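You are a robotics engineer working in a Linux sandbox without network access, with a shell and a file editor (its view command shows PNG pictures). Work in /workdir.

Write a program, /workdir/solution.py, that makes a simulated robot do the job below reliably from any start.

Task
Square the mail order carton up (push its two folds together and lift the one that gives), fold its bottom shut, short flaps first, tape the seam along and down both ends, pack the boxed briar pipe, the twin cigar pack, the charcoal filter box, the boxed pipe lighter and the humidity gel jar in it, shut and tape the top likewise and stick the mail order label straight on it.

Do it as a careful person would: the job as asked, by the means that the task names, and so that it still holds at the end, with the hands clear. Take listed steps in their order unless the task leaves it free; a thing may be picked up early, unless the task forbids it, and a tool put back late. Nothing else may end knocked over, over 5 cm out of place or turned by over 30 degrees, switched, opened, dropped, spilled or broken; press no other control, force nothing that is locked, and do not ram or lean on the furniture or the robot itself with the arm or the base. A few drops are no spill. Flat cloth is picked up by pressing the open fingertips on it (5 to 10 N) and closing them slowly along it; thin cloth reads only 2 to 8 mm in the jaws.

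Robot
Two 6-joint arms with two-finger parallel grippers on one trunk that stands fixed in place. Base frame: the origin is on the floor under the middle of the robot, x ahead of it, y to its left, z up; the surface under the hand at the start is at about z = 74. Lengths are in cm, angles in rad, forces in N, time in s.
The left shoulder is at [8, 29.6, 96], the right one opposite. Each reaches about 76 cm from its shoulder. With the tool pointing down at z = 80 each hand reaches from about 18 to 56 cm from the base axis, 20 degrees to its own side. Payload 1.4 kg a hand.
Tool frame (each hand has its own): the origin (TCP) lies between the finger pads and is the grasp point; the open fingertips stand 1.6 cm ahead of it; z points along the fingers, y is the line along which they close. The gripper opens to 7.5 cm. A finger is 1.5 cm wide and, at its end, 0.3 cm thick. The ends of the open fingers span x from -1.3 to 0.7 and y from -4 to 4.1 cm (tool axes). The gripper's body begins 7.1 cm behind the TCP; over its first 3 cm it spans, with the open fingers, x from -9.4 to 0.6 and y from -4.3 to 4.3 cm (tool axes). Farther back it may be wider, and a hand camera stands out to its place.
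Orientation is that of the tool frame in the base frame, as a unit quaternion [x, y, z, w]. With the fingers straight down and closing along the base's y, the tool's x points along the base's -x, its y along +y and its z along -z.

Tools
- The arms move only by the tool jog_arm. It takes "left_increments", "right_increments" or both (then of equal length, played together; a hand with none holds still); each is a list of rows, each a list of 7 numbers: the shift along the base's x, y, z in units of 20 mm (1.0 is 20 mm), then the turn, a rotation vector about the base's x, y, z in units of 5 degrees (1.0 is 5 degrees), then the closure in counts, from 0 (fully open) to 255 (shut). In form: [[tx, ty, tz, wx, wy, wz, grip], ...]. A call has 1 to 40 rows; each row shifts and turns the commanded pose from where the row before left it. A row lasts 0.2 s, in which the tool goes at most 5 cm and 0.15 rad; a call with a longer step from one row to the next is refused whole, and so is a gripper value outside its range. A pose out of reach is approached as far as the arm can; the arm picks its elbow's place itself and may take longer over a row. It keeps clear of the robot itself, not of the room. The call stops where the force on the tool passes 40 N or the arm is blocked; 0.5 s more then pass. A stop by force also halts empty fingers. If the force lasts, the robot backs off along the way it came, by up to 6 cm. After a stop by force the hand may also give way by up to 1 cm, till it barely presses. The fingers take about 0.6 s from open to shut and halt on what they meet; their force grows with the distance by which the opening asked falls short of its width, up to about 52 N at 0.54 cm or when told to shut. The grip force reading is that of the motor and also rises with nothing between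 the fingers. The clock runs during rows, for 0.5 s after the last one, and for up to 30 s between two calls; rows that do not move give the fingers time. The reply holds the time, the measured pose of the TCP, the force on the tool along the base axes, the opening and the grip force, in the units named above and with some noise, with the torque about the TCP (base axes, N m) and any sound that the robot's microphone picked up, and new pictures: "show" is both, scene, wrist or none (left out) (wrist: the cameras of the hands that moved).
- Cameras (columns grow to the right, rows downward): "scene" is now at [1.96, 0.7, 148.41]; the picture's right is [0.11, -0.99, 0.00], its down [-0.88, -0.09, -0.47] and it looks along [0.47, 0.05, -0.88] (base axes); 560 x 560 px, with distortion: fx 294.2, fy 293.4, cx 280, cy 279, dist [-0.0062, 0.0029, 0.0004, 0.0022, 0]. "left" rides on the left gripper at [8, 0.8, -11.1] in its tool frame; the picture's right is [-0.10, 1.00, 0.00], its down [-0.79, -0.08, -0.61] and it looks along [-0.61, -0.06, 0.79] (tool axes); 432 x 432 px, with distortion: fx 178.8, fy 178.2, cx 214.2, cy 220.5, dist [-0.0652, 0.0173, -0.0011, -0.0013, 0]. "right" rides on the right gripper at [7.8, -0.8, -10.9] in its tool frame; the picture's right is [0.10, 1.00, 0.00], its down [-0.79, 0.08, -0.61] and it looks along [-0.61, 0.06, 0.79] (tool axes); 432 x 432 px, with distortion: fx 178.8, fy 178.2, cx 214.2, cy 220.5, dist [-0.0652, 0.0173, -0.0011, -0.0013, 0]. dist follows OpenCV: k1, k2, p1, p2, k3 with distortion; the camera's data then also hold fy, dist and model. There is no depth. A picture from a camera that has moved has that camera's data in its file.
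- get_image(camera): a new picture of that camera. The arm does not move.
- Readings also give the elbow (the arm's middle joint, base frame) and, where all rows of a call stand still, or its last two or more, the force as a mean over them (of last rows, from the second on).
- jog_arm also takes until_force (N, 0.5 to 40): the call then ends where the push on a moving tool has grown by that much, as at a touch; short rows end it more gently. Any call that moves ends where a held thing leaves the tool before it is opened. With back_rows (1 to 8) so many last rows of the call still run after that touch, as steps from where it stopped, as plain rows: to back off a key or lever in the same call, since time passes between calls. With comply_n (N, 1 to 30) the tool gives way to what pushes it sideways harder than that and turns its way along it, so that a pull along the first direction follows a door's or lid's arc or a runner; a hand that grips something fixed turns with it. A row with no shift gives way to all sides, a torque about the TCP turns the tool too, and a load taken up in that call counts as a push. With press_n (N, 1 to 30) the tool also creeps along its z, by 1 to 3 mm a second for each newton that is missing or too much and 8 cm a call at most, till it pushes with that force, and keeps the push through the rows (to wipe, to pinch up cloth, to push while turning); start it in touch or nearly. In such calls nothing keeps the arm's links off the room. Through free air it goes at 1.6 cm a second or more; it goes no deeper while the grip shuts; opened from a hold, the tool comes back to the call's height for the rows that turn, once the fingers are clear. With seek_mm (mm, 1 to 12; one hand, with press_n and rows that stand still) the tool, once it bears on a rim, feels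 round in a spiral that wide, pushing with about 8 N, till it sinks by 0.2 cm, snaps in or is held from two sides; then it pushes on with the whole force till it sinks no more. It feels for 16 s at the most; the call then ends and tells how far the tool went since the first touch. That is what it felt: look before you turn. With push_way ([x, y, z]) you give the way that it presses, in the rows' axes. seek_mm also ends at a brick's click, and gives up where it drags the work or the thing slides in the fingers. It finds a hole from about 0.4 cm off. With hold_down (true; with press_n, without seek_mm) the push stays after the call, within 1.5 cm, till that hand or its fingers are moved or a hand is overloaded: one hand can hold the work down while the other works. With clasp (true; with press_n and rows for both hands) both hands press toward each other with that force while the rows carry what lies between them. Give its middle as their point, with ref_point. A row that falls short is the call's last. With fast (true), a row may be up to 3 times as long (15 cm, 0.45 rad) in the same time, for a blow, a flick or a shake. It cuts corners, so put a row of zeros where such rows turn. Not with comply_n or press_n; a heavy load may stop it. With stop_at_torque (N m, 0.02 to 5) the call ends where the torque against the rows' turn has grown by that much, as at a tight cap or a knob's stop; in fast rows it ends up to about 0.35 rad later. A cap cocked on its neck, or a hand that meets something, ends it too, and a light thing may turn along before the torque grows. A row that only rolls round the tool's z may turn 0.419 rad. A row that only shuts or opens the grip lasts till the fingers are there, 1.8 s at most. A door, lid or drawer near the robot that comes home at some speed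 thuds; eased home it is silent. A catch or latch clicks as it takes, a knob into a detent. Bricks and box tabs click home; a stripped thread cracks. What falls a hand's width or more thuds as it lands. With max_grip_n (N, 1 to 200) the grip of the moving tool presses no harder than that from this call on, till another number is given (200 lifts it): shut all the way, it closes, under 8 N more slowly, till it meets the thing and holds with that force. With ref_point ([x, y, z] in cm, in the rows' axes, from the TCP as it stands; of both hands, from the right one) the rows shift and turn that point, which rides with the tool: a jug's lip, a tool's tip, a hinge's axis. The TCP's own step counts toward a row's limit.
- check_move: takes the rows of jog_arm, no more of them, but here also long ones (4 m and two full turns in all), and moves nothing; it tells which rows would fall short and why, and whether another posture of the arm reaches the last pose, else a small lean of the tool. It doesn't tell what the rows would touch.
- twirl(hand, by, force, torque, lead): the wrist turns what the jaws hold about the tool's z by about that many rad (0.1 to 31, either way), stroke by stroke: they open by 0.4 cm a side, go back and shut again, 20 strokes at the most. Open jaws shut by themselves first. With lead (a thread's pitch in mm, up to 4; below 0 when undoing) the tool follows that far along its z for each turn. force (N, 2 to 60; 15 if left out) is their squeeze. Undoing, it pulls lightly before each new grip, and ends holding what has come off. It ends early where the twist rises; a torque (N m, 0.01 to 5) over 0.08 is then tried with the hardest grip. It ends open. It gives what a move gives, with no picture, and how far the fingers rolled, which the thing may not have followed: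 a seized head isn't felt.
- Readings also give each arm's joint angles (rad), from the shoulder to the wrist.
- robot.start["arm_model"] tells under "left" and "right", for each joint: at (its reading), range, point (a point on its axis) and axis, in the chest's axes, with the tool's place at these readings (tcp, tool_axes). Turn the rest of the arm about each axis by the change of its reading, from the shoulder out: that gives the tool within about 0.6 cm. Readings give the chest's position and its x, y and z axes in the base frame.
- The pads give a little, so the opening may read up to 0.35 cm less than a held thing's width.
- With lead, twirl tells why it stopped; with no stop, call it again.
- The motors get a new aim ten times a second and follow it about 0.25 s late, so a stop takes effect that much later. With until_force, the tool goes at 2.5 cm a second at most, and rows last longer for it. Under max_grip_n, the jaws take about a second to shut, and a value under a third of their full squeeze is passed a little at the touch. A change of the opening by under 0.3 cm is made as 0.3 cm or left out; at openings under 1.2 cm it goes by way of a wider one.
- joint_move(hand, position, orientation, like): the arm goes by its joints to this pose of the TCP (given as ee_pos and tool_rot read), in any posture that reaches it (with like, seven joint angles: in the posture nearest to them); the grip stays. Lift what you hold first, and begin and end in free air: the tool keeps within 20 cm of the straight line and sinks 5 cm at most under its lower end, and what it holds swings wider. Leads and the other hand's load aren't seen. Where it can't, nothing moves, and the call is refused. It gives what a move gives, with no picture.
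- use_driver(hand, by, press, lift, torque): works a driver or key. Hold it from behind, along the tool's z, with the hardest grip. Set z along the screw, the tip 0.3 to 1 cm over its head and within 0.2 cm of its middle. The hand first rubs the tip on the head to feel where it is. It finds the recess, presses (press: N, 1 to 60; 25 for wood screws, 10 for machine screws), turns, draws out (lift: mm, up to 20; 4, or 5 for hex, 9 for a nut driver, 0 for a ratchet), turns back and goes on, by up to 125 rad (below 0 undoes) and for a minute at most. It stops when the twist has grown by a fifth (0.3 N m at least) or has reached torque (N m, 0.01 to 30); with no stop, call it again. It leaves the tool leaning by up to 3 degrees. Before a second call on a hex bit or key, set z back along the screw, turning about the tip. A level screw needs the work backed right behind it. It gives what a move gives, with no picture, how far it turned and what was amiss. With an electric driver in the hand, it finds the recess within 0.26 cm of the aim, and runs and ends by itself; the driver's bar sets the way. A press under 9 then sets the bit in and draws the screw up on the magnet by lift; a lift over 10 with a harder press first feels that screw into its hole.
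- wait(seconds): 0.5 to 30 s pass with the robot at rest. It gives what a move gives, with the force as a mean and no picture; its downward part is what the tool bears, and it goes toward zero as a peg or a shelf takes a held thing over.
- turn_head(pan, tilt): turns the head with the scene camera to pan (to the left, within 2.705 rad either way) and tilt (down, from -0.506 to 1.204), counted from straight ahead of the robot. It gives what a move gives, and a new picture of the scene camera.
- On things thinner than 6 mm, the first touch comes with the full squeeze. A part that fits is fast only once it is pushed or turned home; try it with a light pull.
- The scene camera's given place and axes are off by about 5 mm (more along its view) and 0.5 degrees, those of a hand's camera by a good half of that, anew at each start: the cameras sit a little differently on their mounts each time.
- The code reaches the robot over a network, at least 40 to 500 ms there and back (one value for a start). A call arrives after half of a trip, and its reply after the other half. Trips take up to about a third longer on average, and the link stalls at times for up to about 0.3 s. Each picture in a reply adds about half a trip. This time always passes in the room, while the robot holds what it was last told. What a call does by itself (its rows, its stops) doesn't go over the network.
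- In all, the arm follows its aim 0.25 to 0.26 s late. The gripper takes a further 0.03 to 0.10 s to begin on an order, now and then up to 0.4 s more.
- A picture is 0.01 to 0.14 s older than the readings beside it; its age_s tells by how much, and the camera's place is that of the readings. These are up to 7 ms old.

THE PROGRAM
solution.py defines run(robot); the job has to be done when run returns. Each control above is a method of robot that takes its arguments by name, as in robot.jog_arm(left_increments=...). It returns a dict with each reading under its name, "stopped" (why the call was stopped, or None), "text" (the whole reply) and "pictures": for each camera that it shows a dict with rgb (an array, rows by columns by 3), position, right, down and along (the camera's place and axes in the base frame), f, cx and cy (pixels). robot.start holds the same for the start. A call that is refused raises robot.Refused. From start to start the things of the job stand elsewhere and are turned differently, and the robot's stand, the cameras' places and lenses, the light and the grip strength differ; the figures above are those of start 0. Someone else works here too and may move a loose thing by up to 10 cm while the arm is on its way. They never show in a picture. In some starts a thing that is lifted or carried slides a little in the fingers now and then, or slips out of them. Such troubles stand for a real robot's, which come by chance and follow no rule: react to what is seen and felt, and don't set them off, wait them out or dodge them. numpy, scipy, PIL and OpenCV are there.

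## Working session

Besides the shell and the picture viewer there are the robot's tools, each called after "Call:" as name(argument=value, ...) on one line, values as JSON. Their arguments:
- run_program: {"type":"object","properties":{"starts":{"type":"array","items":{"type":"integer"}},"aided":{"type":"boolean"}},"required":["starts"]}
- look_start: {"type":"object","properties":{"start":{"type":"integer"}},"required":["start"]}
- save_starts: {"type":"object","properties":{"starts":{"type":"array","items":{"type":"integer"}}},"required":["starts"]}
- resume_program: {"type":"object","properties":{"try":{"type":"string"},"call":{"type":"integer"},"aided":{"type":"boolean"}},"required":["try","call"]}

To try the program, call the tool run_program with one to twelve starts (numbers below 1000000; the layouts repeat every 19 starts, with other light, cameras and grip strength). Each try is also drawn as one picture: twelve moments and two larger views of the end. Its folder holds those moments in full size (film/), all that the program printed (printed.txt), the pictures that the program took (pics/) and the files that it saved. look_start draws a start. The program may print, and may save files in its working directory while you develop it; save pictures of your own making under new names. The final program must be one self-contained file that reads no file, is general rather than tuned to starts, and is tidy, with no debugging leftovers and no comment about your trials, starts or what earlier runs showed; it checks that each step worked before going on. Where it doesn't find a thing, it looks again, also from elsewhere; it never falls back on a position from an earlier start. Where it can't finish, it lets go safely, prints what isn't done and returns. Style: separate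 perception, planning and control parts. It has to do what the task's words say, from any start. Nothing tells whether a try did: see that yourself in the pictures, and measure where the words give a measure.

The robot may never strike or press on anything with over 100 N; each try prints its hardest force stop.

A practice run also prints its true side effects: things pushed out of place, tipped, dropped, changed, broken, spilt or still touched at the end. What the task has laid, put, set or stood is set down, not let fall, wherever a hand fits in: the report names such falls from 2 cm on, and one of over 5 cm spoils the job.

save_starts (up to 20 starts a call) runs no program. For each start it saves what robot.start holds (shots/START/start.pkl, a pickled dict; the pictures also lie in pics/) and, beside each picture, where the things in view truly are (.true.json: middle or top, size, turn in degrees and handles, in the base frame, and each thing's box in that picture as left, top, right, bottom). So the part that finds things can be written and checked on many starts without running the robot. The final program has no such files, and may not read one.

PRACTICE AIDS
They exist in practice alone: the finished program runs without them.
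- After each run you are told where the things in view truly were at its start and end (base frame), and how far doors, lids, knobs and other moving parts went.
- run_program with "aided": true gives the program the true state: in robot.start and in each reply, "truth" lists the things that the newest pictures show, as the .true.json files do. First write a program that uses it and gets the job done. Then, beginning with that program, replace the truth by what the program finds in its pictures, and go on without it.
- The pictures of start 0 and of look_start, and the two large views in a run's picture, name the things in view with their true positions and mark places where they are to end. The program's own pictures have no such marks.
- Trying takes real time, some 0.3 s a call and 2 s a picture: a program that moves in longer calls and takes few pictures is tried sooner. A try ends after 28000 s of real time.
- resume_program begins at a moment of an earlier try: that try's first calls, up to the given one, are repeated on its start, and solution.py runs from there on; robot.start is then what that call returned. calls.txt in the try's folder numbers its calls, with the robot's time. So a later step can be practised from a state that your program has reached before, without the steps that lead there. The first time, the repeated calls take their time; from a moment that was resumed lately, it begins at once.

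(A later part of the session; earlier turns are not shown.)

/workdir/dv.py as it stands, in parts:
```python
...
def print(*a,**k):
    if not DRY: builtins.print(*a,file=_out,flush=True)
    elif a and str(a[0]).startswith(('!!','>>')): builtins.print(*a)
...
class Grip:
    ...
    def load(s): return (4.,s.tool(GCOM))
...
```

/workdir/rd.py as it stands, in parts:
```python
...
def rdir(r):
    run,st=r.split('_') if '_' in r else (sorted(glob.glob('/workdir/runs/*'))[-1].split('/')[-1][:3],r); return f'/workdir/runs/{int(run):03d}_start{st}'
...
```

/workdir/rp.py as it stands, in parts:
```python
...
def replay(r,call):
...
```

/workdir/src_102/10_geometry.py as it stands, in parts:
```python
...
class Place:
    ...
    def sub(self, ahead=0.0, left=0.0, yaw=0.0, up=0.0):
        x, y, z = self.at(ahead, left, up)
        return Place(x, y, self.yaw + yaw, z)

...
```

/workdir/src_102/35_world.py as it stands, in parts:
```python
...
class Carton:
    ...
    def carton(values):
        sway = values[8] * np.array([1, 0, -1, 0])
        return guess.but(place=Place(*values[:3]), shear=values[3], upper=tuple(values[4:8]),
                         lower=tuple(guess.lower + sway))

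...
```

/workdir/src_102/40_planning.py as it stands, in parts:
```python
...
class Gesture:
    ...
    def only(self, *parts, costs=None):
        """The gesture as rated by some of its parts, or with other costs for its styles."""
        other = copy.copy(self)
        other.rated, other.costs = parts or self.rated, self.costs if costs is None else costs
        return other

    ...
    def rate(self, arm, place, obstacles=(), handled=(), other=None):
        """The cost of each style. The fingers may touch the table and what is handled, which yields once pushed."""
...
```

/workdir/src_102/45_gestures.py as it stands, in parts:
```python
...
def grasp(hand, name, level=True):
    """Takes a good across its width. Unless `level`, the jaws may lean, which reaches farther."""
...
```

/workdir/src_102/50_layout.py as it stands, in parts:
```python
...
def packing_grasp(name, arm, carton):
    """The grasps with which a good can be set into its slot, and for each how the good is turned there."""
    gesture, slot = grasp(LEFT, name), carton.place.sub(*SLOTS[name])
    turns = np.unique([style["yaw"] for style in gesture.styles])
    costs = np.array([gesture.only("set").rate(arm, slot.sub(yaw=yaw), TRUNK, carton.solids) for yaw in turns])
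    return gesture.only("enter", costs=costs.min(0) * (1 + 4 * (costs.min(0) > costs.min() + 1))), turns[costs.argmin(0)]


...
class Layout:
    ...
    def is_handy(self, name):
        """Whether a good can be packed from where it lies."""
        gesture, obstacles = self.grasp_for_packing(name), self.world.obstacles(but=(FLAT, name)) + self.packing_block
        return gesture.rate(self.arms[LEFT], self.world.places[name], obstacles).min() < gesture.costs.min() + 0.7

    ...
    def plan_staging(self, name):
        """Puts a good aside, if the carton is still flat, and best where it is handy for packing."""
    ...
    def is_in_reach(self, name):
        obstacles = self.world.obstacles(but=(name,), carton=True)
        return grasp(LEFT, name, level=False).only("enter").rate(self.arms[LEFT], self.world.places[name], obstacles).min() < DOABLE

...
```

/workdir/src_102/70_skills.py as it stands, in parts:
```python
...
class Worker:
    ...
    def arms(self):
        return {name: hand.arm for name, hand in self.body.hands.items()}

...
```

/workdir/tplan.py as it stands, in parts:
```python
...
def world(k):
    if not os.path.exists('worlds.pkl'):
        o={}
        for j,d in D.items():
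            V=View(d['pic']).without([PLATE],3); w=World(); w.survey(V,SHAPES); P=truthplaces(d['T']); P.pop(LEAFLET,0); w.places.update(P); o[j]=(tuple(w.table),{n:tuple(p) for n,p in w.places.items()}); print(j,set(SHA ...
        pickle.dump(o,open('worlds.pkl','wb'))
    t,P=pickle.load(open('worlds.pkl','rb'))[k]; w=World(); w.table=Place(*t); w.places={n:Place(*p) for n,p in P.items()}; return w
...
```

Call:
run_program(starts=[264,265,266,267,268,269,270,273,275,276,277,279], aided=true)

```text
start 264: the program ran to its end; ended at 1243 s after 527 calls; force stops 0; side effects: humidity gel jar was let fall 3 cm into its place; picture: runs/102_start264/film.png
truly, at the start (base frame, cm): boxed briar pipe middle [43.2, -30.4, 75.9], turned -130.0 degrees; mail order carton inside top [21.7, -16.9, 82.8], turned -122.0 degrees; twin cigar pack middle [50.5, -4.4, 75.3], turned -139.0 degrees; charcoal filter box middle [42.5, 3.3, 75.7], turned 90.0 degrees; boxed pipe lighter middle [31.0, 13.5, 75.4], turned -137.0 degrees; humidity gel jar middle [41.9, 16.0, 75.9], turned 11.0 degrees; mail order label middle [20.4, -59.2, 81.5], turned -122.0 degrees; mail order carton back top flap middle [24.3, -38.6, 75.2], turned to 0.0 degrees (shut 90.0, open 0.0); mail order carton front top flap middle [33.4, -24.2, 74.2], turned to 0.0 degrees (shut 90.0, open 0.0); mail order carton left top flap middle [35.2, -20.6, 74.9], turned to 0.0 degrees (shut 90.0, open 0.0); mail order carton back wall middle [16.4, -33.6, 75.2], turned to 178.0 degrees (shut 90.0, open 0.0); mail order carton left wall middle [27.6, -15.8, 74.9], turned to 2.0 degrees (shut 90.0, open 0.0); carton leaflet middle [57.0, -42.1, 87.3], turned -122.0 degrees; mail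 order carton back bottom flap middle [8.5, -28.6, 75.2], turned to 0.0 degrees (shut 90.0, open 0.0); mail order carton front bottom flap middle [17.5, -14.2, 74.2], turned to 0.0 degrees (shut 90.0, open 0.0); label feeder middle [22.6, -60.6, 77.7], turned -122.0 degrees
truly, at the end (base frame, cm): mail order carton middle [37.7, -10.5, 79.3], turned -103.0 degrees; boxed briar pipe middle [25.1, -11.0, 76.6], turned -102.0 degrees; mail order carton inside top [29.3, -8.6, 74.8], turned -103.0 degrees; twin cigar pack middle [31.7, -13.0, 76.0], turned 82.0 degrees; charcoal filter box middle [30.0, -14.5, 79.1], turned 86.0 degrees; boxed pipe lighter middle [25.2, -9.1, 79.8], turned 75.0 degrees; humidity gel jar middle [32.0, -8.2, 79.0], turned 59.0 degrees; mail order label middle [20.4, -59.2, 81.5], turned -122.0 degrees; label feeder middle [22.6, -60.6, 77.7], turned -122.0 degrees; mail order carton right top flap middle [26.4, -21.2, 88.3], turned to 1.0 degrees (shut 90.0, open 0.0); mail order carton left top flap middle [31.9, 3.4, 88.3], turned to 1.5 degrees (shut 90.0, open 0.0); red tape gun middle [0.1, -63.4, 76.9], turned -23.0 degrees; mail order carton right wall middle [26.4, -21.3, 79.3], turned to 88.1 degrees (shut 90.0, open 0.0)
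truly, parts that move: mail order carton back top flap turns from 90 (shut) to 0 (open) degrees: 0 at the start, 0 to 39.3 on the way, 19.2 at the end; mail order carton front top flap turns from 90 (shut) to 0 (open) degrees: 0 at the start, -3.4 to 5.8 on the way, -1.3 at the end; mail order carton left top flap turns from 90 (shut) to 0 (open) degrees: 0 at the start, -1.3 to 2.7 on the way, 1.5 at the end; mail order carton back wall turns from 90 (shut) to 0 (open) degrees: 178 at the start, 68.6 to 178 on the way, 91.9 at the end; mail order carton left wall turns from 90 (shut) to 0 (open) degrees: 2 at the start, 2 to 111.4 on the way, 88.1 at the end; mail order carton back bottom flap turns from 90 (shut) to 0 (open) degrees: 0 at the start, -7 to 89.7 on the way, 89.7 at the end; mail order carton front bottom flap turns from 90 (shut) to 0 (open) degrees: 0 at the start, -0.1 to 90.3 on the way, 89.8 at the end; mail order carton left bottom flap turns from 90 (shut) to 0 (open) degrees: 0 at the start, 0 to 132 on the way, 89.7 at the end

start 265: the program ran to its end; ended at 1176 s after 479 calls; force stops 0; side effects: none; picture: runs/102_start265/film.png
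truly, at the start (base frame, cm): mail order carton middle [38.4, -10.3, 74.2], turned -80.0 degrees; boxed briar pipe middle [45.8, 10.4, 75.9], turned -172.0 degrees; mail order carton inside top [34.0, -11.1, 82.8], turned -80.0 degrees; twin cigar pack middle [52.7, 26.2, 75.3], turned -56.0 degrees; charcoal filter box middle [63.5, 8.4, 75.7], turned -64.0 degrees; boxed pipe lighter middle [29.7, 24.9, 75.4], turned -89.0 degrees; humidity gel jar middle [30.0, 9.6, 75.9], turned 98.0 degrees; mail order label middle [62.6, -40.3, 81.5], turned -115.0 degrees; mail order carton back wall middle [41.4, -27.0, 75.2], turned to 178.0 degrees (shut 90.0, open 0.0); mail order carton back bottom flap middle [32.1, -28.7, 75.2], turned to 0.0 degrees (shut 90.0, open 0.0); mail order carton back top flap middle [50.6, -25.4, 75.2], turned to 0.0 degrees (shut 90.0, open 0.0); mail order carton front bottom flap middle [29.2, -11.9, 74.2], turned to 0.0 degrees (shut 90.0, open 0.0); mail order carton left wall middle [37.7, -6.4, 74.9], turned to 2.0 degrees (shut 90.0, open 0.0); mail order carton left bottom flap middle [28.9, -7.9, 74.9], turned to 0.0 degrees (shut 90.0, open 0.0); mail order carton front top flap middle [47.7, -8.7, 74.2], turned to 0.0 degrees (shut 90.0, open 0.0); mail order carton left top flap middle [46.6, -4.8, 74.9], turned to 0.0 degrees (shut 90.0, open 0.0)
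truly, at the end (base frame, cm): mail order carton middle [50.9, 0.2, 79.2], turned -27.0 degrees; mail order label middle [48.3, -4.8, 84.6], turned -119.0 degrees
truly, parts that move: mail order carton back wall turns from 90 (shut) to 0 (open) degrees: 178 at the start, 68.2 to 178 on the way, 91.5 at the end; mail order carton back bottom flap turns from 90 (shut) to 0 (open) degrees: 0 at the start, -5.7 to 90.2 on the way, 90 at the end; mail order carton back top flap turns from 90 (shut) to 0 (open) degrees: 0 at the start, -1.9 to 90.3 on the way, 90.1 at the end; mail order carton front bottom flap turns from 90 (shut) to 0 (open) degrees: 0 at the start, 0 to 90.3 on the way, 90 at the end; mail order carton left wall turns from 90 (shut) to 0 (open) degrees: 2 at the start, 2 to 111.8 on the way, 88.5 at the end; mail order carton left bottom flap turns from 90 (shut) to 0 (open) degrees: 0 at the start, 0 to 138.4 on the way, 89.7 at the end; mail order carton front top flap turns from 90 (shut) to 0 (open) degrees: 0 at the start, -3.1 to 89.4 on the way, 89.4 at the end; mail order carton left top flap turns from 90 (shut) to 0 (open) degrees: 0 at the start, -1.3 to 114.8 on the way, 89.9 at the end

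start 266: the program ran to its end; ended at 1217 s after 503 calls; force stops 0; side effects: none; picture: runs/102_start266/film.png
truly, at the start (base frame, cm): mail order carton middle [42.8, -0.1, 74.2], turned -88.0 degrees; boxed briar pipe middle [44.4, 19.7, 75.9], turned -165.0 degrees; mail order carton inside top [38.4, -0.3, 82.8], turned -88.0 degrees; twin cigar pack middle [31.8, 36.4, 75.3], turned -159.0 degrees; charcoal filter box middle [23.6, 16.2, 75.7], turned -39.0 degrees; boxed pipe lighter middle [40.1, 27.8, 75.4], turned -156.0 degrees; humidity gel jar middle [32.1, 24.3, 75.9], turned -75.0 degrees; mail order label middle [65.2, -36.1, 81.5], turned -83.0 degrees; mail order carton left bottom flap middle [33.7, 3.6, 74.9], turned to 0.0 degrees (shut 90.0, open 0.0); mail order carton left wall middle [42.7, 3.9, 74.9], turned to 2.0 degrees (shut 90.0, open 0.0); mail order carton front bottom flap middle [33.4, -0.4, 74.2], turned to 0.0 degrees (shut 90.0, open 0.0); red tape gun middle [44.3, -56.9, 76.9], turned 4.0 degrees; mail order carton right bottom flap middle [34.4, -21.4, 74.5], turned to -0.0 degrees (shut 90.0, open 0.0); mail order carton left top flap middle [51.7, 4.1, 74.9], turned to 0.0 degrees (shut 90.0, open 0.0); mail order carton back bottom flap middle [33.9, -17.4, 75.2], turned to 0.0 degrees (shut 90.0, open 0.0); mail order carton front top flap middle [52.2, 0.1, 74.2], turned to 0.0 degrees (shut 90.0, open 0.0)
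truly, at the end (base frame, cm): mail order carton middle [47.5, -5.1, 79.2], turned -42.0 degrees; mail order label middle [44.1, -8.7, 84.6], turned -133.0 degrees; red tape gun middle [44.8, -56.5, 76.9], turned 22.0 degrees
truly, parts that move: mail order carton left bottom flap turns from 90 (shut) to 0 (open) degrees: 0 at the start, 0 to 139.7 on the way, 89.7 at the end; mail order carton left wall turns from 90 (shut) to 0 (open) degrees: 2 at the start, 2 to 110.6 on the way, 88.4 at the end; mail order carton front bottom flap turns from 90 (shut) to 0 (open) degrees: 0 at the start, -0.1 to 90.3 on the way, 90 at the end; mail order carton right bottom flap turns from 90 (shut) to 0 (open) degrees: -0 at the start, -0 to 150.3 on the way, 89.7 at the end; mail order carton left top flap turns from 90 (shut) to 0 (open) degrees: 0 at the start, -1.8 to 121.9 on the way, 89.8 at the end; mail order carton back bottom flap turns from 90 (shut) to 0 (open) degrees: 0 at the start, -3.6 to 90 on the way, 90 at the end; mail order carton front top flap turns from 90 (shut) to 0 (open) degrees: 0 at the start, -2.4 to 89.9 on the way, 89.9 at the end; mail order carton back wall turns from 90 (shut) to 0 (open) degrees: 178 at the start, 69.4 to 178 on the way, 91.6 at the end

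start 267: the program ran to its end; ended at 1187 s after 497 calls; force stops 0; side effects: none; picture: runs/102_start267/film.png
truly, at the start (base frame, cm): mail order carton middle [35.7, -12.4, 74.2], turned -98.0 degrees; boxed briar pipe middle [61.5, 14.1, 75.9], turned -130.0 degrees; mail order carton inside top [31.3, -11.8, 82.8], turned -98.0 degrees; twin cigar pack middle [44.8, 16.9, 75.3], turned 67.0 degrees; charcoal filter box middle [33.7, 3.7, 75.7], turned -7.0 degrees; boxed pipe lighter middle [34.4, 25.0, 75.4], turned -48.0 degrees; humidity gel jar middle [25.3, 9.3, 75.9], turned -55.0 degrees; mail order label middle [47.4, -50.9, 81.5], turned -98.0 degrees; mail order carton back wall middle [33.3, -29.2, 75.2], turned to 178.0 degrees (shut 90.0, open 0.0); mail order carton back bottom flap middle [24.0, -27.9, 75.2], turned to 0.0 degrees (shut 90.0, open 0.0); mail order carton back top flap middle [42.6, -30.6, 75.2], turned to 0.0 degrees (shut 90.0, open 0.0); mail order carton front bottom flap middle [26.4, -11.1, 74.2], turned to 0.0 degrees (shut 90.0, open 0.0); mail order carton left wall middle [36.3, -8.4, 74.9], turned to 2.0 degrees (shut 90.0, open 0.0); mail order carton left bottom flap middle [27.4, -7.2, 74.9], turned to 0.0 degrees (shut 90.0, open 0.0); mail order carton front top flap middle [45.0, -13.7, 74.2], turned to 0.0 degrees (shut 90.0, open 0.0); mail order carton left top flap middle [45.2, -9.7, 74.9], turned to 0.0 degrees (shut 90.0, open 0.0)
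truly, at the end (base frame, cm): mail order carton middle [49.0, -8.4, 79.2], turned -44.0 degrees; mail order label middle [45.3, -11.6, 84.6], turned -134.0 degrees; red tape gun middle [30.5, -62.1, 76.9], turned 7.0 degrees; label feeder middle [49.9, -51.3, 77.7], turned -98.0 degrees
truly, parts that move: mail order carton back wall turns from 90 (shut) to 0 (open) degrees: 178 at the start, 69.7 to 178 on the way, 91.6 at the end; mail order carton back bottom flap turns from 90 (shut) to 0 (open) degrees: 0 at the start, -4.4 to 90.1 on the way, 90 at the end; mail order carton back top flap turns from 90 (shut) to 0 (open) degrees: 0 at the start, -1.2 to 90.3 on the way, 90.2 at the end; mail order carton front bottom flap turns from 90 (shut) to 0 (open) degrees: 0 at the start, -0.2 to 90.3 on the way, 90 at the end; mail order carton left wall turns from 90 (shut) to 0 (open) degrees: 2 at the start, 2 to 110.3 on the way, 88.4 at the end; mail order carton left bottom flap turns from 90 (shut) to 0 (open) degrees: 0 at the start, 0 to 138.3 on the way, 89.7 at the end; mail order carton front top flap turns from 90 (shut) to 0 (open) degrees: 0 at the start, -2.8 to 90.3 on the way, 90.3 at the end; mail order carton left top flap turns from 90 (shut) to 0 (open) degrees: 0 at the start, -1.4 to 120.5 on the way, 90 at the end

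start 268: the program ran to its end; ended at 1423 s after 583 calls; force stops 0; side effects: none; picture: runs/102_start268/film.png
truly, at the start (base frame, cm): mail order carton middle [47.9, -8.3, 74.2], turned -83.0 degrees; boxed briar pipe middle [69.9, 3.8, 75.9], turned -16.0 degrees; mail order carton inside top [43.5, -8.9, 82.8], turned -83.0 degrees; twin cigar pack middle [54.0, 27.5, 75.3], turned -89.0 degrees; charcoal filter box middle [52.2, 12.1, 75.7], turned -156.0 degrees; boxed pipe lighter middle [38.0, 33.1, 75.4], turned -171.0 degrees; humidity gel jar middle [42.4, 9.7, 75.9], turned 122.0 degrees; mail order label middle [70.1, -32.8, 81.5], turned -85.0 degrees; mail order carton front bottom flap middle [38.6, -9.5, 74.2], turned to 0.0 degrees (shut 90.0, open 0.0); mail order carton left bottom flap middle [38.5, -5.5, 74.9], turned to 0.0 degrees (shut 90.0, open 0.0); mail order carton back bottom flap middle [40.8, -26.4, 75.2], turned to 0.0 degrees (shut 90.0, open 0.0); mail order carton left wall middle [47.4, -4.3, 74.9], turned to 2.0 degrees (shut 90.0, open 0.0); mail order carton back wall middle [50.1, -25.1, 75.2], turned to 178.0 degrees (shut 90.0, open 0.0); mail order carton left top flap middle [56.3, -3.2, 74.9], turned to 0.0 degrees (shut 90.0, open 0.0); mail order carton front top flap middle [57.2, -7.1, 74.2], turned to 0.0 degrees (shut 90.0, open 0.0); mail order carton back top flap middle [59.4, -23.9, 75.2], turned to 0.0 degrees (shut 90.0, open 0.0)
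truly, at the end (base frame, cm): mail order carton middle [54.4, -2.0, 79.2], turned -32.0 degrees; mail order label middle [51.1, -5.6, 84.5], turned -122.0 degrees
truly, parts that move: mail order carton front bottom flap turns from 90 (shut) to 0 (open) degrees: 0 at the start, -2.4 to 90.3 on the way, 90 at the end; mail order carton left bottom flap turns from 90 (shut) to 0 (open) degrees: 0 at the start, 0 to 130.9 on the way, 89.7 at the end; mail order carton back bottom flap turns from 90 (shut) to 0 (open) degrees: 0 at the start, -6.2 to 90.3 on the way, 90 at the end; mail order carton left wall turns from 90 (shut) to 0 (open) degrees: 2 at the start, 2 to 112.4 on the way, 88.8 at the end; mail order carton back wall turns from 90 (shut) to 0 (open) degrees: 178 at the start, 67.6 to 178 on the way, 91.2 at the end; mail order carton left top flap turns from 90 (shut) to 0 (open) degrees: 0 at the start, -2.7 to 115.7 on the way, 90 at the end; mail order carton front top flap turns from 90 (shut) to 0 (open) degrees: 0 at the start, -3.4 to 90.3 on the way, 90.2 at the end; mail order carton back top flap turns from 90 (shut) to 0 (open) degrees: 0 at the start, -1.4 to 90.3 on the way, 90.2 at the end

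start 269: the program ran to its end; ended at 1097 s after 484 calls; force stops 0; side effects: none; picture: runs/102_start269/film.png
truly, at the start (base frame, cm): mail order carton middle [35.8, -1.9, 74.2], turned -74.0 degrees; boxed briar pipe middle [60.2, 18.3, 75.9], turned -73.0 degrees; mail order carton inside top [31.5, -3.1, 82.8], turned -74.0 degrees; twin cigar pack middle [45.4, 31.7, 75.3], turned -93.0 degrees; charcoal filter box middle [27.0, 17.0, 75.7], turned -42.0 degrees; boxed pipe lighter middle [34.5, 32.0, 75.4], turned -76.0 degrees; humidity gel jar middle [25.4, 28.4, 75.9], turned 32.0 degrees; mail order label middle [70.6, -31.0, 81.5], turned -67.0 degrees; mail order carton front bottom flap middle [26.8, -4.5, 74.2], turned to 0.0 degrees (shut 90.0, open 0.0); mail order carton left bottom flap middle [26.0, -0.6, 74.9], turned to 0.0 degrees (shut 90.0, open 0.0); mail order carton left wall middle [34.7, 2.0, 74.9], turned to 2.0 degrees (shut 90.0, open 0.0); mail order carton back bottom flap middle [31.6, -20.8, 75.2], turned to 0.0 degrees (shut 90.0, open 0.0); mail order carton back wall middle [40.6, -18.2, 75.2], turned to 178.0 degrees (shut 90.0, open 0.0); mail order carton left top flap middle [43.3, 4.5, 74.9], turned to 0.0 degrees (shut 90.0, open 0.0); mail order carton front top flap middle [44.8, 0.8, 74.2], turned to 0.0 degrees (shut 90.0, open 0.0); mail order carton back top flap middle [49.6, -15.5, 75.2], turned to 0.0 degrees (shut 90.0, open 0.0)
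truly, at the end (base frame, cm): mail order label middle [46.2, -5.8, 84.6], turned -115.0 degrees
truly, parts that move: mail order carton front bottom flap turns from 90 (shut) to 0 (open) degrees: 0 at the start, 0 to 90.3 on the way, 90 at the end; mail order carton left bottom flap turns from 90 (shut) to 0 (open) degrees: 0 at the start, 0 to 139.7 on the way, 89.7 at the end; mail order carton left wall turns from 90 (shut) to 0 (open) degrees: 2 at the start, 2 to 112.1 on the way, 89.6 at the end; mail order carton back bottom flap turns from 90 (shut) to 0 (open) degrees: 0 at the start, -5.7 to 90.3 on the way, 90 at the end; mail order carton back wall turns from 90 (shut) to 0 (open) degrees: 178 at the start, 67.9 to 178 on the way, 90.4 at the end; mail order carton left top flap turns from 90 (shut) to 0 (open) degrees: 0 at the start, -2.6 to 121.5 on the way, 90 at the end; mail order carton front top flap turns from 90 (shut) to 0 (open) degrees: 0 at the start, -3.8 to 90.3 on the way, 90.2 at the end; mail order carton back top flap turns from 90 (shut) to 0 (open) degrees: 0 at the start, -0.1 to 90.3 on the way, 90.2 at the end

start 270: the program ran to its end; ended at 1187 s after 503 calls; force stops 1, the hardest at 40 N; side effects: none; picture: runs/102_start270/film.png
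truly, at the start (base frame, cm): mail order carton middle [36.9, -7.0, 74.2], turned -103.0 degrees; boxed briar pipe middle [62.3, 22.0, 75.9], turned -152.0 degrees; mail order carton inside top [32.6, -6.0, 82.8], turned -103.0 degrees; twin cigar pack middle [48.9, 15.9, 75.3], turned -107.0 degrees; charcoal filter box middle [63.4, 7.5, 75.7], turned -89.0 degrees; boxed pipe lighter middle [50.1, 30.6, 75.4], turned 0.0 degrees; humidity gel jar middle [39.5, 21.4, 75.9], turned 48.0 degrees; mail order label middle [45.2, -46.4, 81.5], turned -103.0 degrees; mail order carton front bottom flap middle [27.8, -4.9, 74.2], turned to 0.0 degrees (shut 90.0, open 0.0); mail order carton left bottom flap middle [29.1, -1.1, 74.9], turned to 0.0 degrees (shut 90.0, open 0.0); mail order carton back bottom flap middle [23.9, -21.4, 75.2], turned to 0.0 degrees (shut 90.0, open 0.0); mail order carton left wall middle [37.8, -3.1, 74.9], turned to 2.0 degrees (shut 90.0, open 0.0); mail order carton back wall middle [33.1, -23.6, 75.2], turned to 178.0 degrees (shut 90.0, open 0.0); mail order carton front top flap middle [46.1, -9.1, 74.2], turned to 0.0 degrees (shut 90.0, open 0.0); mail order carton left top flap middle [46.6, -5.1, 74.9], turned to 0.0 degrees (shut 90.0, open 0.0); mail order carton back top flap middle [42.2, -25.7, 75.2], turned to 0.0 degrees (shut 90.0, open 0.0)
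truly, at the end (base frame, cm): mail order carton middle [49.0, -6.9, 79.2], turned -45.0 degrees; mail order label middle [45.3, -10.1, 84.5], turned -134.0 degrees; red tape gun middle [29.0, -57.3, 76.9], turned 0.0 degrees; label feeder middle [47.8, -47.0, 77.7], turned -103.0 degrees
truly, parts that move: mail order carton front bottom flap turns from 90 (shut) to 0 (open) degrees: 0 at the start, 0 to 90.3 on the way, 90 at the end; mail order carton left bottom flap turns from 90 (shut) to 0 (open) degrees: 0 at the start, 0 to 138.9 on the way, 89.7 at the end; mail order carton back bottom flap turns from 90 (shut) to 0 (open) degrees: 0 at the start, -5.3 to 90.3 on the way, 90 at the end; mail order carton left wall turns from 90 (shut) to 0 (open) degrees: 2 at the start, 2 to 110.9 on the way, 88.6 at the end; mail order carton back wall turns from 90 (shut) to 0 (open) degrees: 178 at the start, 69.1 to 178 on the way, 91.4 at the end; mail order carton front top flap turns from 90 (shut) to 0 (open) degrees: 0 at the start, -3.4 to 90.3 on the way, 90.2 at the end; mail order carton left top flap turns from 90 (shut) to 0 (open) degrees: 0 at the start, -2.5 to 113.3 on the way, 89.9 at the end; mail order carton back top flap turns from 90 (shut) to 0 (open) degrees: 0 at the start, -2.5 to 90.3 on the way, 90.2 at the end

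start 273: the program ran to its end; ended at 1223 s after 534 calls; force stops 0; side effects: none; picture: runs/102_start273/film.png
truly, at the start (base frame, cm): mail order carton middle [43.3, -2.9, 74.2], turned -72.0 degrees; boxed briar pipe middle [60.4, 32.0, 75.9], turned 88.0 degrees; mail order carton inside top [39.0, -4.2, 82.8], turned -72.0 degrees; twin cigar pack middle [49.2, 29.6, 75.3], turned -72.0 degrees; charcoal filter box middle [37.8, 15.9, 75.7], turned -33.0 degrees; boxed pipe lighter middle [60.4, 17.6, 75.4], turned 57.0 degrees; humidity gel jar middle [37.4, 25.6, 75.9], turned 74.0 degrees; mail order label middle [68.3, -33.8, 81.5], turned -103.0 degrees; mail order carton right bottom flap middle [41.0, -25.6, 74.5], turned to -0.0 degrees (shut 90.0, open 0.0); red tape gun middle [51.3, -52.1, 76.9], turned 12.0 degrees; mail order carton back bottom flap middle [39.5, -21.9, 75.2], turned to 0.0 degrees (shut 90.0, open 0.0); mail order carton back wall middle [48.4, -19.1, 75.2], turned to 178.0 degrees (shut 90.0, open 0.0)
truly, at the end (base frame, cm): mail order carton middle [51.6, 0.4, 79.2], turned -28.0 degrees; mail order label middle [48.8, -4.1, 84.6], turned -119.0 degrees
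truly, parts that move: mail order carton right bottom flap turns from 90 (shut) to 0 (open) degrees: -0 at the start, -0.1 to 152.7 on the way, 89.7 at the end; mail order carton back bottom flap turns from 90 (shut) to 0 (open) degrees: 0 at the start, -6.1 to 90.3 on the way, 90 at the end; mail order carton back wall turns from 90 (shut) to 0 (open) degrees: 178 at the start, 69.4 to 178 on the way, 90.3 at the end; mail order carton back top flap turns from 90 (shut) to 0 (open) degrees: 0 at the start, -1.2 to 90.3 on the way, 90.2 at the end; mail order carton front bottom flap turns from 90 (shut) to 0 (open) degrees: 0 at the start, 0 to 90.3 on the way, 90 at the end; mail order carton left top flap turns from 90 (shut) to 0 (open) degrees: 0 at the start, -2.5 to 120.5 on the way, 90 at the end; mail order carton left wall turns from 90 (shut) to 0 (open) degrees: 2 at the start, 2 to 110.6 on the way, 89.7 at the end; mail order carton left bottom flap turns from 90 (shut) to 0 (open) degrees: 0 at the start, 0 to 132.8 on the way, 89.7 at the end

start 275: the program ran to its end; ended at 1149 s after 495 calls; force stops 0; side effects: none; picture: runs/102_start275/film.png
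truly, at the start (base frame, cm): mail order carton middle [37.0, 3.4, 74.2], turned -98.0 degrees; boxed briar pipe middle [58.5, 10.2, 75.9], turned -84.0 degrees; mail order carton inside top [32.6, 4.0, 82.8], turned -98.0 degrees; twin cigar pack middle [38.0, 39.1, 75.3], turned -84.0 degrees; charcoal filter box middle [46.7, 32.5, 75.7], turned 101.0 degrees; boxed pipe lighter middle [58.4, 27.5, 75.4], turned 21.0 degrees; humidity gel jar middle [27.9, 29.9, 75.9], turned -30.0 degrees; mail order label middle [48.9, -35.1, 81.5], turned -98.0 degrees; mail order carton back bottom flap middle [25.4, -12.1, 75.2], turned to 0.0 degrees (shut 90.0, open 0.0); mail order carton back wall middle [34.7, -13.4, 75.2], turned to 178.0 degrees (shut 90.0, open 0.0); mail order carton front bottom flap middle [27.7, 4.7, 74.2], turned to 0.0 degrees (shut 90.0, open 0.0); mail order carton left bottom flap middle [28.7, 8.6, 74.9], turned to 0.0 degrees (shut 90.0, open 0.0); mail order carton left wall middle [37.6, 7.4, 74.9], turned to 2.0 degrees (shut 90.0, open 0.0); mail order carton back top flap middle [44.0, -14.7, 75.2], turned to 0.0 degrees (shut 90.0, open 0.0); mail order carton front top flap middle [46.3, 2.1, 74.2], turned to 0.0 degrees (shut 90.0, open 0.0); mail order carton left top flap middle [46.5, 6.1, 74.9], turned to 0.0 degrees (shut 90.0, open 0.0)
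truly, at the end (base frame, cm): mail order carton middle [52.3, -3.8, 79.3], turned -36.0 degrees; mail order label middle [52.7, -4.8, 84.5], turned -135.0 degrees; red tape gun middle [32.5, -47.6, 76.9], turned 9.0 degrees
truly, parts that move: mail order carton back bottom flap turns from 90 (shut) to 0 (open) degrees: 0 at the start, -6 to 90 on the way, 89.9 at the end; mail order carton back wall turns from 90 (shut) to 0 (open) degrees: 178 at the start, 70.2 to 178 on the way, 91.6 at the end; mail order carton front bottom flap turns from 90 (shut) to 0 (open) degrees: 0 at the start, -0.3 to 90.3 on the way, 89.9 at the end; mail order carton left bottom flap turns from 90 (shut) to 0 (open) degrees: 0 at the start, 0 to 138.5 on the way, 89.7 at the end; mail order carton left wall turns from 90 (shut) to 0 (open) degrees: 2 at the start, 2 to 109.8 on the way, 88.4 at the end; mail order carton back top flap turns from 90 (shut) to 0 (open) degrees: 0 at the start, -0.8 to 90.3 on the way, 90.2 at the end; mail order carton front top flap turns from 90 (shut) to 0 (open) degrees: 0 at the start, -3.6 to 89.7 on the way, 89.7 at the end; mail order carton left top flap turns from 90 (shut) to 0 (open) degrees: 0 at the start, -1.4 to 119.1 on the way, 89.9 at the end

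start 276: the program ran to its end; ended at 1526 s after 651 calls; force stops 0; side effects: humidity gel jar was let fall 3 cm into its place; picture: runs/102_start276/film.png
truly, at the start (base frame, cm): mail order carton middle [40.7, -4.7, 74.2], turned -95.0 degrees; boxed briar pipe middle [62.9, -18.9, 75.9], turned -102.0 degrees; mail order carton inside top [36.2, -4.3, 82.8], turned -95.0 degrees; twin cigar pack middle [66.2, 7.6, 75.3], turned 164.0 degrees; charcoal filter box middle [57.0, 22.9, 75.7], turned 102.0 degrees; boxed pipe lighter middle [67.3, -3.5, 75.4], turned -131.0 degrees; humidity gel jar middle [65.0, 21.0, 75.9], turned -21.0 degrees; mail order label middle [63.2, -53.0, 81.5], turned -111.0 degrees; mail order carton back wall middle [39.2, -21.6, 75.2], turned to 178.0 degrees (shut 90.0, open 0.0); mail order carton back bottom flap middle [29.8, -20.8, 75.2], turned to 0.0 degrees (shut 90.0, open 0.0); mail order carton back top flap middle [48.5, -22.5, 75.2], turned to 0.0 degrees (shut 90.0, open 0.0); mail order carton front bottom flap middle [31.3, -3.9, 74.2], turned to 0.0 degrees (shut 90.0, open 0.0); mail order carton left wall middle [41.0, -0.7, 74.9], turned to 2.0 degrees (shut 90.0, open 0.0); mail order carton left bottom flap middle [32.1, 0.1, 74.9], turned to 0.0 degrees (shut 90.0, open 0.0); mail order carton front top flap middle [50.0, -5.5, 74.2], turned to 0.0 degrees (shut 90.0, open 0.0); mail order carton left top flap middle [50.0, -1.5, 74.9], turned to 0.0 degrees (shut 90.0, open 0.0)
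truly, at the end (base frame, cm): mail order carton middle [55.9, -7.9, 79.2], turned -91.0 degrees; charcoal filter box middle [49.7, -15.2, 79.1], turned 92.0 degrees; humidity gel jar middle [53.6, -6.5, 76.8], turned -85.0 degrees; mail order label middle [63.2, -53.0, 81.5], turned -111.0 degrees; red tape gun middle [36.4, -56.7, 76.9], turned 17.0 degrees; mail order carton left top flap middle [47.3, 4.5, 88.2], turned to 1.5 degrees (shut 90.0, open 0.0); mail order carton right top flap middle [47.1, -20.7, 88.2], turned to 0.5 degrees (shut 90.0, open 0.0)
truly, parts that move: mail order carton back wall turns from 90 (shut) to 0 (open) degrees: 178 at the start, 69.3 to 178 on the way, 91.3 at the end; mail order carton back bottom flap turns from 90 (shut) to 0 (open) degrees: 0 at the start, -6.7 to 90.1 on the way, 90 at the end; mail order carton back top flap turns from 90 (shut) to 0 (open) degrees: 0 at the start, -2 to 38.6 on the way, 19.3 at the end; mail order carton front bottom flap turns from 90 (shut) to 0 (open) degrees: 0 at the start, -7.6 to 90.3 on the way, 89.9 at the end; mail order carton left wall turns from 90 (shut) to 0 (open) degrees: 2 at the start, 2 to 110.7 on the way, 88.7 at the end; mail order carton left bottom flap turns from 90 (shut) to 0 (open) degrees: 0 at the start, -0.4 to 133.2 on the way, 89.7 at the end; mail order carton front top flap turns from 90 (shut) to 0 (open) degrees: 0 at the start, -3.6 to 6.1 on the way, 1.5 at the end; mail order carton left top flap turns from 90 (shut) to 0 (open) degrees: 0 at the start, -1.3 to 2.5 on the way, 1.5 at the end

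start 277: the program ran to its end; ended at 1101 s after 501 calls; force stops 0; side effects: none; picture: runs/102_start277/film.png
truly, at the start (base frame, cm): mail order carton middle [31.1, 4.1, 74.2], turned -59.0 degrees; boxed briar pipe middle [51.5, 30.1, 75.9], turned 31.0 degrees; mail order carton inside top [27.3, 1.8, 82.8], turned -59.0 degrees; twin cigar pack middle [46.7, 47.7, 75.3], turned 126.0 degrees; charcoal filter box middle [54.7, 14.5, 75.7], turned -146.0 degrees; boxed pipe lighter middle [25.2, 37.6, 75.4], turned 78.0 degrees; humidity gel jar middle [27.8, 26.1, 75.9], turned -18.0 degrees; mail order label middle [60.1, -30.4, 81.5], turned -112.0 degrees; mail order carton front bottom flap middle [23.0, -0.7, 74.2], turned to 0.0 degrees (shut 90.0, open 0.0); mail order carton left bottom flap middle [21.3, 3.0, 74.9], turned to 0.0 degrees (shut 90.0, open 0.0); mail order carton left wall middle [29.1, 7.6, 74.9], turned to 2.0 degrees (shut 90.0, open 0.0); mail order carton back bottom flap middle [31.7, -15.3, 75.2], turned to 0.0 degrees (shut 90.0, open 0.0); mail order carton back wall middle [39.8, -10.5, 75.2], turned to 178.0 degrees (shut 90.0, open 0.0); mail order carton left top flap middle [36.8, 12.2, 74.9], turned to 0.0 degrees (shut 90.0, open 0.0); mail order carton front top flap middle [39.2, 8.9, 74.2], turned to 0.0 degrees (shut 90.0, open 0.0); mail order carton back top flap middle [47.8, -5.7, 75.2], turned to 0.0 degrees (shut 90.0, open 0.0)
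truly, at the end (base frame, cm): mail order carton middle [50.7, -1.0, 79.3], turned -36.0 degrees; mail order label middle [46.9, -4.6, 84.6], turned -126.0 degrees; red tape gun middle [39.3, -48.1, 76.9], turned -4.0 degrees
truly, parts that move: mail order carton front bottom flap turns from 90 (shut) to 0 (open) degrees: 0 at the start, -0.7 to 90.3 on the way, 89.8 at the end; mail order carton left bottom flap turns from 90 (shut) to 0 (open) degrees: 0 at the start, 0 to 133.4 on the way, 89.7 at the end; mail order carton left wall turns from 90 (shut) to 0 (open) degrees: 2 at the start, 2 to 111.1 on the way, 88.5 at the end; mail order carton back bottom flap turns from 90 (shut) to 0 (open) degrees: 0 at the start, -6.2 to 89.8 on the way, 89.8 at the end; mail order carton back wall turns from 90 (shut) to 0 (open) degrees: 178 at the start, 68.9 to 178 on the way, 91.5 at the end; mail order carton left top flap turns from 90 (shut) to 0 (open) degrees: 0 at the start, -2 to 116 on the way, 90 at the end; mail order carton front top flap turns from 90 (shut) to 0 (open) degrees: 0 at the start, -2.6 to 90.3 on the way, 90.2 at the end; mail order carton back top flap turns from 90 (shut) to 0 (open) degrees: 0 at the start, -2.3 to 90.3 on the way, 90.2 at the end

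start 279: the program ran to its end; ended at 1229 s after 485 calls; force stops 1, the hardest at 40 N; side effects: none; picture: runs/102_start279/film.png
truly, at the start (base frame, cm): boxed briar pipe middle [51.7, 35.2, 75.9], turned -85.0 degrees; mail order carton inside top [38.3, 5.0, 82.8], turned -101.0 degrees; twin cigar pack middle [43.8, 31.0, 75.3], turned -93.0 degrees; charcoal filter box middle [35.2, 28.3, 75.7], turned -115.0 degrees; boxed pipe lighter middle [30.2, 41.8, 75.4], turned 45.0 degrees; humidity gel jar middle [25.6, 32.8, 75.9], turned -81.0 degrees; mail order label middle [68.4, -28.1, 81.5], turned -104.0 degrees; mail order carton back bottom flap middle [30.1, -10.7, 75.2], turned to 0.0 degrees (shut 90.0, open 0.0); mail order carton front bottom flap middle [33.4, 6.0, 74.2], turned to 0.0 degrees (shut 90.0, open 0.0); mail order carton back wall middle [39.3, -12.5, 75.2], turned to 178.0 degrees (shut 90.0, open 0.0); mail order carton left bottom flap middle [34.6, 9.8, 74.9], turned to 0.0 degrees (shut 90.0, open 0.0); mail order carton left wall middle [43.4, 8.0, 74.9], turned to 2.0 degrees (shut 90.0, open 0.0); mail order carton back top flap middle [48.4, -14.4, 75.2], turned to 0.0 degrees (shut 90.0, open 0.0); mail order carton front top flap middle [51.8, 2.2, 74.2], turned to 0.0 degrees (shut 90.0, open 0.0); mail order carton left top flap middle [52.3, 6.2, 74.9], turned to 0.0 degrees (shut 90.0, open 0.0)
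truly, at the end (base frame, cm): mail order carton middle [46.3, -8.2, 79.2], turned -44.0 degrees; mail order label middle [42.6, -11.9, 84.5], turned -134.0 degrees; red tape gun middle [45.9, -44.2, 76.9], turned 37.0 degrees; mail order carton back top flap middle [37.6, -17.9, 84.3], turned to 90.2 degrees (shut 90.0, open 0.0); mail order carton back wall middle [34.7, -21.0, 79.2], turned to 91.5 degrees (shut 90.0, open 0.0)
truly, parts that move: mail order carton back bottom flap turns from 90 (shut) to 0 (open) degrees: 0 at the start, -6 to 90.3 on the way, 90 at the end; mail order carton front bottom flap turns from 90 (shut) to 0 (open) degrees: 0 at the start, 0 to 90.3 on the way, 90 at the end; mail order carton back wall turns from 90 (shut) to 0 (open) degrees: 178 at the start, 68.9 to 178 on the way, 91.5 at the end; mail order carton left bottom flap turns from 90 (shut) to 0 (open) degrees: 0 at the start, 0 to 133.8 on the way, 89.7 at the end; mail order carton left wall turns from 90 (shut) to 0 (open) degrees: 2 at the start, 2 to 111.1 on the way, 88.5 at the end; mail order carton back top flap turns from 90 (shut) to 0 (open) degrees: 0 at the start, -0.5 to 90.3 on the way, 90.2 at the end; mail order carton front top flap turns from 90 (shut) to 0 (open) degrees: 0 at the start, -3.5 to 90.2 on the way, 90.2 at the end; mail order carton left top flap turns from 90 (shut) to 0 (open) degrees: 0 at the start, -1.4 to 118 on the way, 89.9 at the end
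```

```bash
cd /workdir && export OMP_NUM_THREADS=1; grep "PRINT\|END" runs/102_start*/out.txt | sed 's/runs.102_start//;s/.out.txt//' | cut -c1-130; for s in 264 276; do awk '/===== 10/{f=1} f' runs/102_start$s/out.txt | grep -v go100 | head -32 | cut -c1-120; done
```

```text
264:401 PRINT Trouble: the gel jar is not seen in the carton.
264:426 PRINT Trouble: a flap did not fold.
264:449 PRINT Trouble: a flap did not fold.
264:473 PRINT Trouble: a flap did not fold.
264:496 PRINT Trouble: a flap did not fold.
264:520 PRINT Trouble: a flap did not fold.
264:526 END TROUBLE a flap did not fold
265:476 END ok
266:497 END ok
267:42 PRINT Trouble: stopped in row 4 (left hand): the held thing left the tool; the commanded pose is now the measured one.
267:491 END ok
268:444 PRINT Trouble: the tape does not stick.
268:466 PRINT Trouble: stopped in row 7 (right hand): the held thing left the tool; the commanded pose is now the measured one.
268:557 PRINT Trouble: stopped in row 1 (right hand): the held thing left the tool; the commanded pose is now the measured one.
268:580 END ok
269:478 END ok
270:474 PRINT Trouble: stopped in row 13 (right hand): the force on the tool passed its limit at 40 N (the readings are from after
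270:497 END ok
273:531 END ok
275:26 PRINT Trouble: stopped in row 4 (left hand): the held thing left the tool; the commanded pose is now the measured one.
275:492 END ok
276:202 PRINT Trouble: a flap did not fold.
276:238 PRINT Trouble: a flap did not fold.
276:552 PRINT Trouble: a flap did not fold.
276:575 PRINT Trouble: a flap did not fold.
276:598 PRINT Trouble: a flap did not fold.
276:621 PRINT Trouble: a flap did not fold.
276:644 PRINT Trouble: a flap did not fold.
276:650 END TROUBLE a flap did not fold
277:495 END ok
279:284 PRINT Trouble: stopped in row 4 (left hand): the held thing left the tool; the commanded pose is now the measured one.
279:463 PRINT Trouble: stopped in row 2 (right hand): the force on the tool passed its limit at 40 N (the readings are from after 
279:479 END ok
384 ===== 10 pack the gel jar
384   plan pack399 l 1.4 -42 0 0 0
387   CONFIRM gel jar 1 (65.1,6.2,-28.8) gel(0.4,-0.4,0.0)
388 pack399/take_hold154 L(-0.0,-0.2,0.3)  
389 pack399/take_hold155  
390 pack399/take_hold157 L(-0.1,-0.0,-0.3)w4.80  
391 pack400/lift167 L(-0.3,0.1,-1.0)  
391   plan pack401 l 0.0 -42 0 0 0
393   SEE 1 (33.5,-2.5,-15.0) s92 [-2  0 -1 -1] err (0.0,0.0,-0.1)0.1 > (0.0,0.0,-0.1)0.1
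394 pack403/put176 L(0.7,-1.4,2.1) nt34  
395 pack403/put177 L(0.8,-1.2,2.0)  
396 pack403/put178 L(1.1,-1.4,2.7) nt37  
397 pack403/put181 L(1.2,-1.4,2.8)  
398 pack403/put182 L(1.4,-1.5,2.6)w5.80 nt39  
399 pack403/put183 L(-0.2,-0.1,-0.5) nt20  
401 PRINT Trouble: the gel jar is not seen in the carton.
402 attempt36/let_go236 R(-0.3,-0.1,0.1)  
403 attempt36/back_off245 L(-0.2,-0.1,-0.1)w7.50  
404 attempt36/back_off247 L(-0.1,-0.1,-0.4)  
406   SEE 1 (33.5,-2.6,-15.0) s92 [-2  0 -1 -1] err (-0.0,0.0,-0.1)0.1 > (-0.0,0.0,-0.1)0.1
406   plan lies_insid54 l 0.2 10 -135
410 ===== 11 fold the top shut
410   plan fold_left_216 r 0.0 20 -35 92
412   SEE 1 (33.5,-2.5,-15.0) s92 [-2  0 -1 -1] err (0.0,-0.0,-0.0)0.1 > (0.0,0.0,-0.0)0.1
413 fold_left_216/pinch212 R(-0.2,0.0,-0.0)  
414 fold_left_216/pinch213 R(-0.0,0.0,-0.0)w0.25  
414   plan push_flap191 l 0.1 8 0
416   SEE 1 (33.0,-2.4,-15.5) s92 [-2  0 -3 -1] err (0.5,-0.2,-0.1)0.6 > (-0.0,-0.0,-0.1)0.1
417 push_flap192 L(0.1,-0.2,0.0)  
418 push_flap195 L(-0.3,-0.5,-0.2) lt3  
419 push_flap195 L(0.2,1.3,-0.8)  
420 push_flap195 L(0.9,2.9,-0.3)  
508 ===== 10 pack the gel jar
508   plan pack399 l 1.2 -42 0 0 0
511   CONFIRM gel jar 1 (67.4,16.3,-16.6) gel(-0.1,-0.2,0.0)
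512 pack399/take_hold154 L(-0.1,0.2,0.3)  
513 pack399/take_hold155 L(-0.2,-0.0,-0.3)  
514 pack399/take_hold157 L(-0.1,0.1,-0.3)w4.84  
515 pack400/lift167 L(-0.2,0.1,-0.7)  
515   plan pack401 l 0.0 -42 0 0 0
517   SEE 1 (46.0,3.8,-0.4) s91 [0 1 1 0] err (-0.1,-0.0,0.0)0.2 > (-0.1,0.0,0.0)0.2
518 pack403/put176 L(1.2,-0.9,2.5) nt31  
519 pack403/put177 L(0.7,-0.7,1.2) nt35  
520 pack403/put178 L(1.3,-0.9,2.0) nt38  
521 pack403/put181  
522 pack403/put182 L(1.4,-0.9,2.2)w5.81  
523 pack403/put183 L(-0.1,-0.2,-0.4) nt19  
527   SEE 1 (46.0,3.8,-0.3) s91 [0 1 1 0] err (-0.1,-0.0,0.0)0.1 > (-0.1,0.0,0.0)0.2
527 ===== 11 fold the top shut
527   plan move_open_206 r 0.1 20 -63 92
529   SEE 1 (46.0,3.8,-0.4) s91 [0 1 1 0] err (-0.1,0.0,0.0)0.2 > (-0.1,0.0,0.0)0.2
530 move_open_206/pinch212 R(-0.1,0.1,0.0)  
531 move_open_206/pinch213 R(-0.0,0.2,0.2)w0.27  
532 glide179 R(-0.1,0.4,0.2) ft6  
533 move_open_209/release220 R(-0.2,0.0,0.1)w3.98 ft1  
534 move_open_209/release221 R(0.0,0.1,-0.6)  
536   SEE 1 (45.6,-1.6,-0.0) s91 [ 0  1  1 -1] err (0.3,-0.6,0.0)0.7 > (-0.1,-0.0,0.0)0.2
536   plan fold_left_216 r 0.1 20 -55 92
538   SEE 1 (45.5,-1.6,0.0) s91 [ 0  1  1 -1] err (-0.1,0.0,0.0)0.2 > (-0.1,-0.0,0.0)0.2
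539 fold_left_216/pinch212 R(-0.0,0.1,-0.0)  
540 fold_left_216/pinch213 R(0.0,0.1,0.1)w0.27 ft-2  
540   plan push_flap191 l 0.0 8 0
542   SEE 1 (45.6,-1.6,0.0) s91 [ 0  1  0 -1] err (-0.1,-0.0,0.0)0.2 > (-0.1,-0.0,0.0)0.2
543 push_flap192 L(0.4,0.1,0.4)  
```

```bash
cd /workdir && export OMP_NUM_THREADS=1; cat > t.py <<'E'
from rp import *
for r,c in (('102_264',387),('102_276',511)):
    job,views,a,T=replay(r,c)
    n,d,hands=pickle.load(open(glob.glob(rdir(r)+'/ck10_*')[0],'rb')); L=job.layout=d['layout']; L.world=job.world
    g=grasp(LEFT,JAR); carton=job.world.carton; slot=carton.place.sub(*SLOTS[JAR]); arm=job.arms[LEFT]
    costs=g.only("set").rate(arm, slot, TRUNK, carton.solids).reshape(9,12)
    np.set_printoptions(linewidth=200,precision=1,suppress=True); print(np.c_[[0, 10, -10, 20, -20, 30, -30, 42, -42],costs.clip(0,99)])
    print(job.world.places[JAR],L.is_handy(JAR),L.is_in_reach(JAR),L.plan_staging(JAR),L.setting[TOP],carton.place)
    G,t=packing_grasp(JAR,arm,carton); c=job.rate(G,job.world.places[JAR],JAR); print(np.sort(c)[:5],G.costs[c.argmin()],t[c.argmin()],G.costs.min())
E
python3 t.py; sed -n 136,146p src/10_geometry.py; python3 m.py - 1 3 102_264:393,400,409l
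```

```text
[[  0.    1.1  10.6  34.6  11.1   1.6   4.6   7.4  11.   12.8  13.    9.3   3.7]
 [ 10.    0.8   9.5  34.4  11.3   2.7   3.4  15.5  23.8  30.4  25.8  18.9   4. ]
 [-10.    4.2  13.2  33.9  12.5   4.7   5.8   1.7   2.7   2.5   1.8   3.3   4.4]
 [ 20.    2.4   9.4  33.6   9.9   0.9   8.1  26.5  43.8  49.2  42.1  22.7   6.2]
 [-20.   15.2  23.6  47.3  20.8  13.4   4.3   2.6   1.8   1.4   3.6   1.5   5.1]
 [ 30.    7.4  12.2  36.5  15.8   3.9  12.   39.3  65.8  73.8  61.7  33.    9.4]
 [-30.   26.2  41.5  66.8  37.5  22.3   4.6   2.6   3.2   2.2   1.7   3.9   6.6]
 [ 42.    6.2  16.6  39.   15.5   6.2  16.   54.   86.8  99.   87.8  46.7  10.3]
 [-42.   42.6  69.8  93.5  65.5  41.2   6.3   1.9   3.    4.    1.4   2.6  12.2]]
Place(x=np.float64(65.05415967378164), y=np.float64(6.585605264500593), yaw=np.float64(-29.007464859698985), z=np.float64(74.0)) True True (<lib.Gesture object at 0x7fa554383e50>, Place(x=np.float64(55.0), y=np.float64(14.0), yaw=0, z=74.0)) Place(x=np.int64(34), y=np.int64(-2), yaw=-15, z=74.0) Place(x=np.float64(33.448887278770336), y=np.float64(-2.543628034417493), yaw=np.float64(-15.082380825608013), z=74.0)
[1.4 1.5 4.4 8.3 9. ] 1.366457608486395 270 0.7980123623746426
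[[  0.    8.1  14.6  29.3   9.    8.8  14.8  16.8  22.6  24.3  22.2  19.4  13.5]
 [ 10.    2.3  12.5  30.6   8.9   4.6  13.   27.6  43.8  48.2  42.2  28.9  14.2]
 [-10.   15.3  28.9  45.4  18.8  16.2  14.5   9.9  10.7  10.4  10.   11.1  13.9]
 [ 20.    2.7  12.5  29.2   8.7   1.   17.   40.8  65.3  80.7  69.8  41.4  17.4]
 [-20.   26.9  46.7  68.2  37.4  26.2  13.7   7.6   4.7   2.1   6.7   6.8  14.6]
 [ 30.    8.2  15.5  33.1  12.8   4.9  20.9  56.2  91.8  99.   95.   55.1  19. ]
 [-30.   40.3  68.6  93.7  66.7  39.9  15.4   2.8   3.2   2.6   1.3   4.8  16.1]
 [ 42.    6.1  20.1  33.8  13.1   5.6  21.3  75.6  99.   99.   99.   73.6  21.7]
 [-42.   60.4  99.   99.   99.   65.9  18.8   1.9   2.9   3.7   1.1   2.1  19.9]]
Place(x=np.float64(67.80877209531764), y=np.float64(16.3125635456132), yaw=np.float64(-17.886033612970262), z=np.float64(74.0)) True True (<lib.Gesture object at 0x7fa55253ae50>, Place(x=np.float64(55.0), y=np.float64(26.5), yaw=0, z=74.0)) Place(x=np.int64(46), y=np.int64(4), yaw=0, z=74.0) Place(x=np.float64(45.9917071460277), y=np.float64(3.7918744827029394), yaw=np.float64(-0.2763902991407608), z=74.0)
[ 1.2  2.   3.4  7.3 10.6] 1.1195244085924434 270 1.0219192899399858


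def gaps(points, boxes):
    """Distance of points from the nearest of the boxes, which are given by their corners."""
    least = np.full(points.shape[:-1], 99.0)
    for box in boxes:
        edges = box[[4, 2, 1]] - box[0]
        beyond = np.abs((points - box.mean(0)) @ unit(edges).T) - norm(edges) / 2
        least = np.minimum(least, norm(np.maximum(beyond, 0)) + np.minimum(beyond.max(-1), 0))
    return least

(560, 1680, 3)
```

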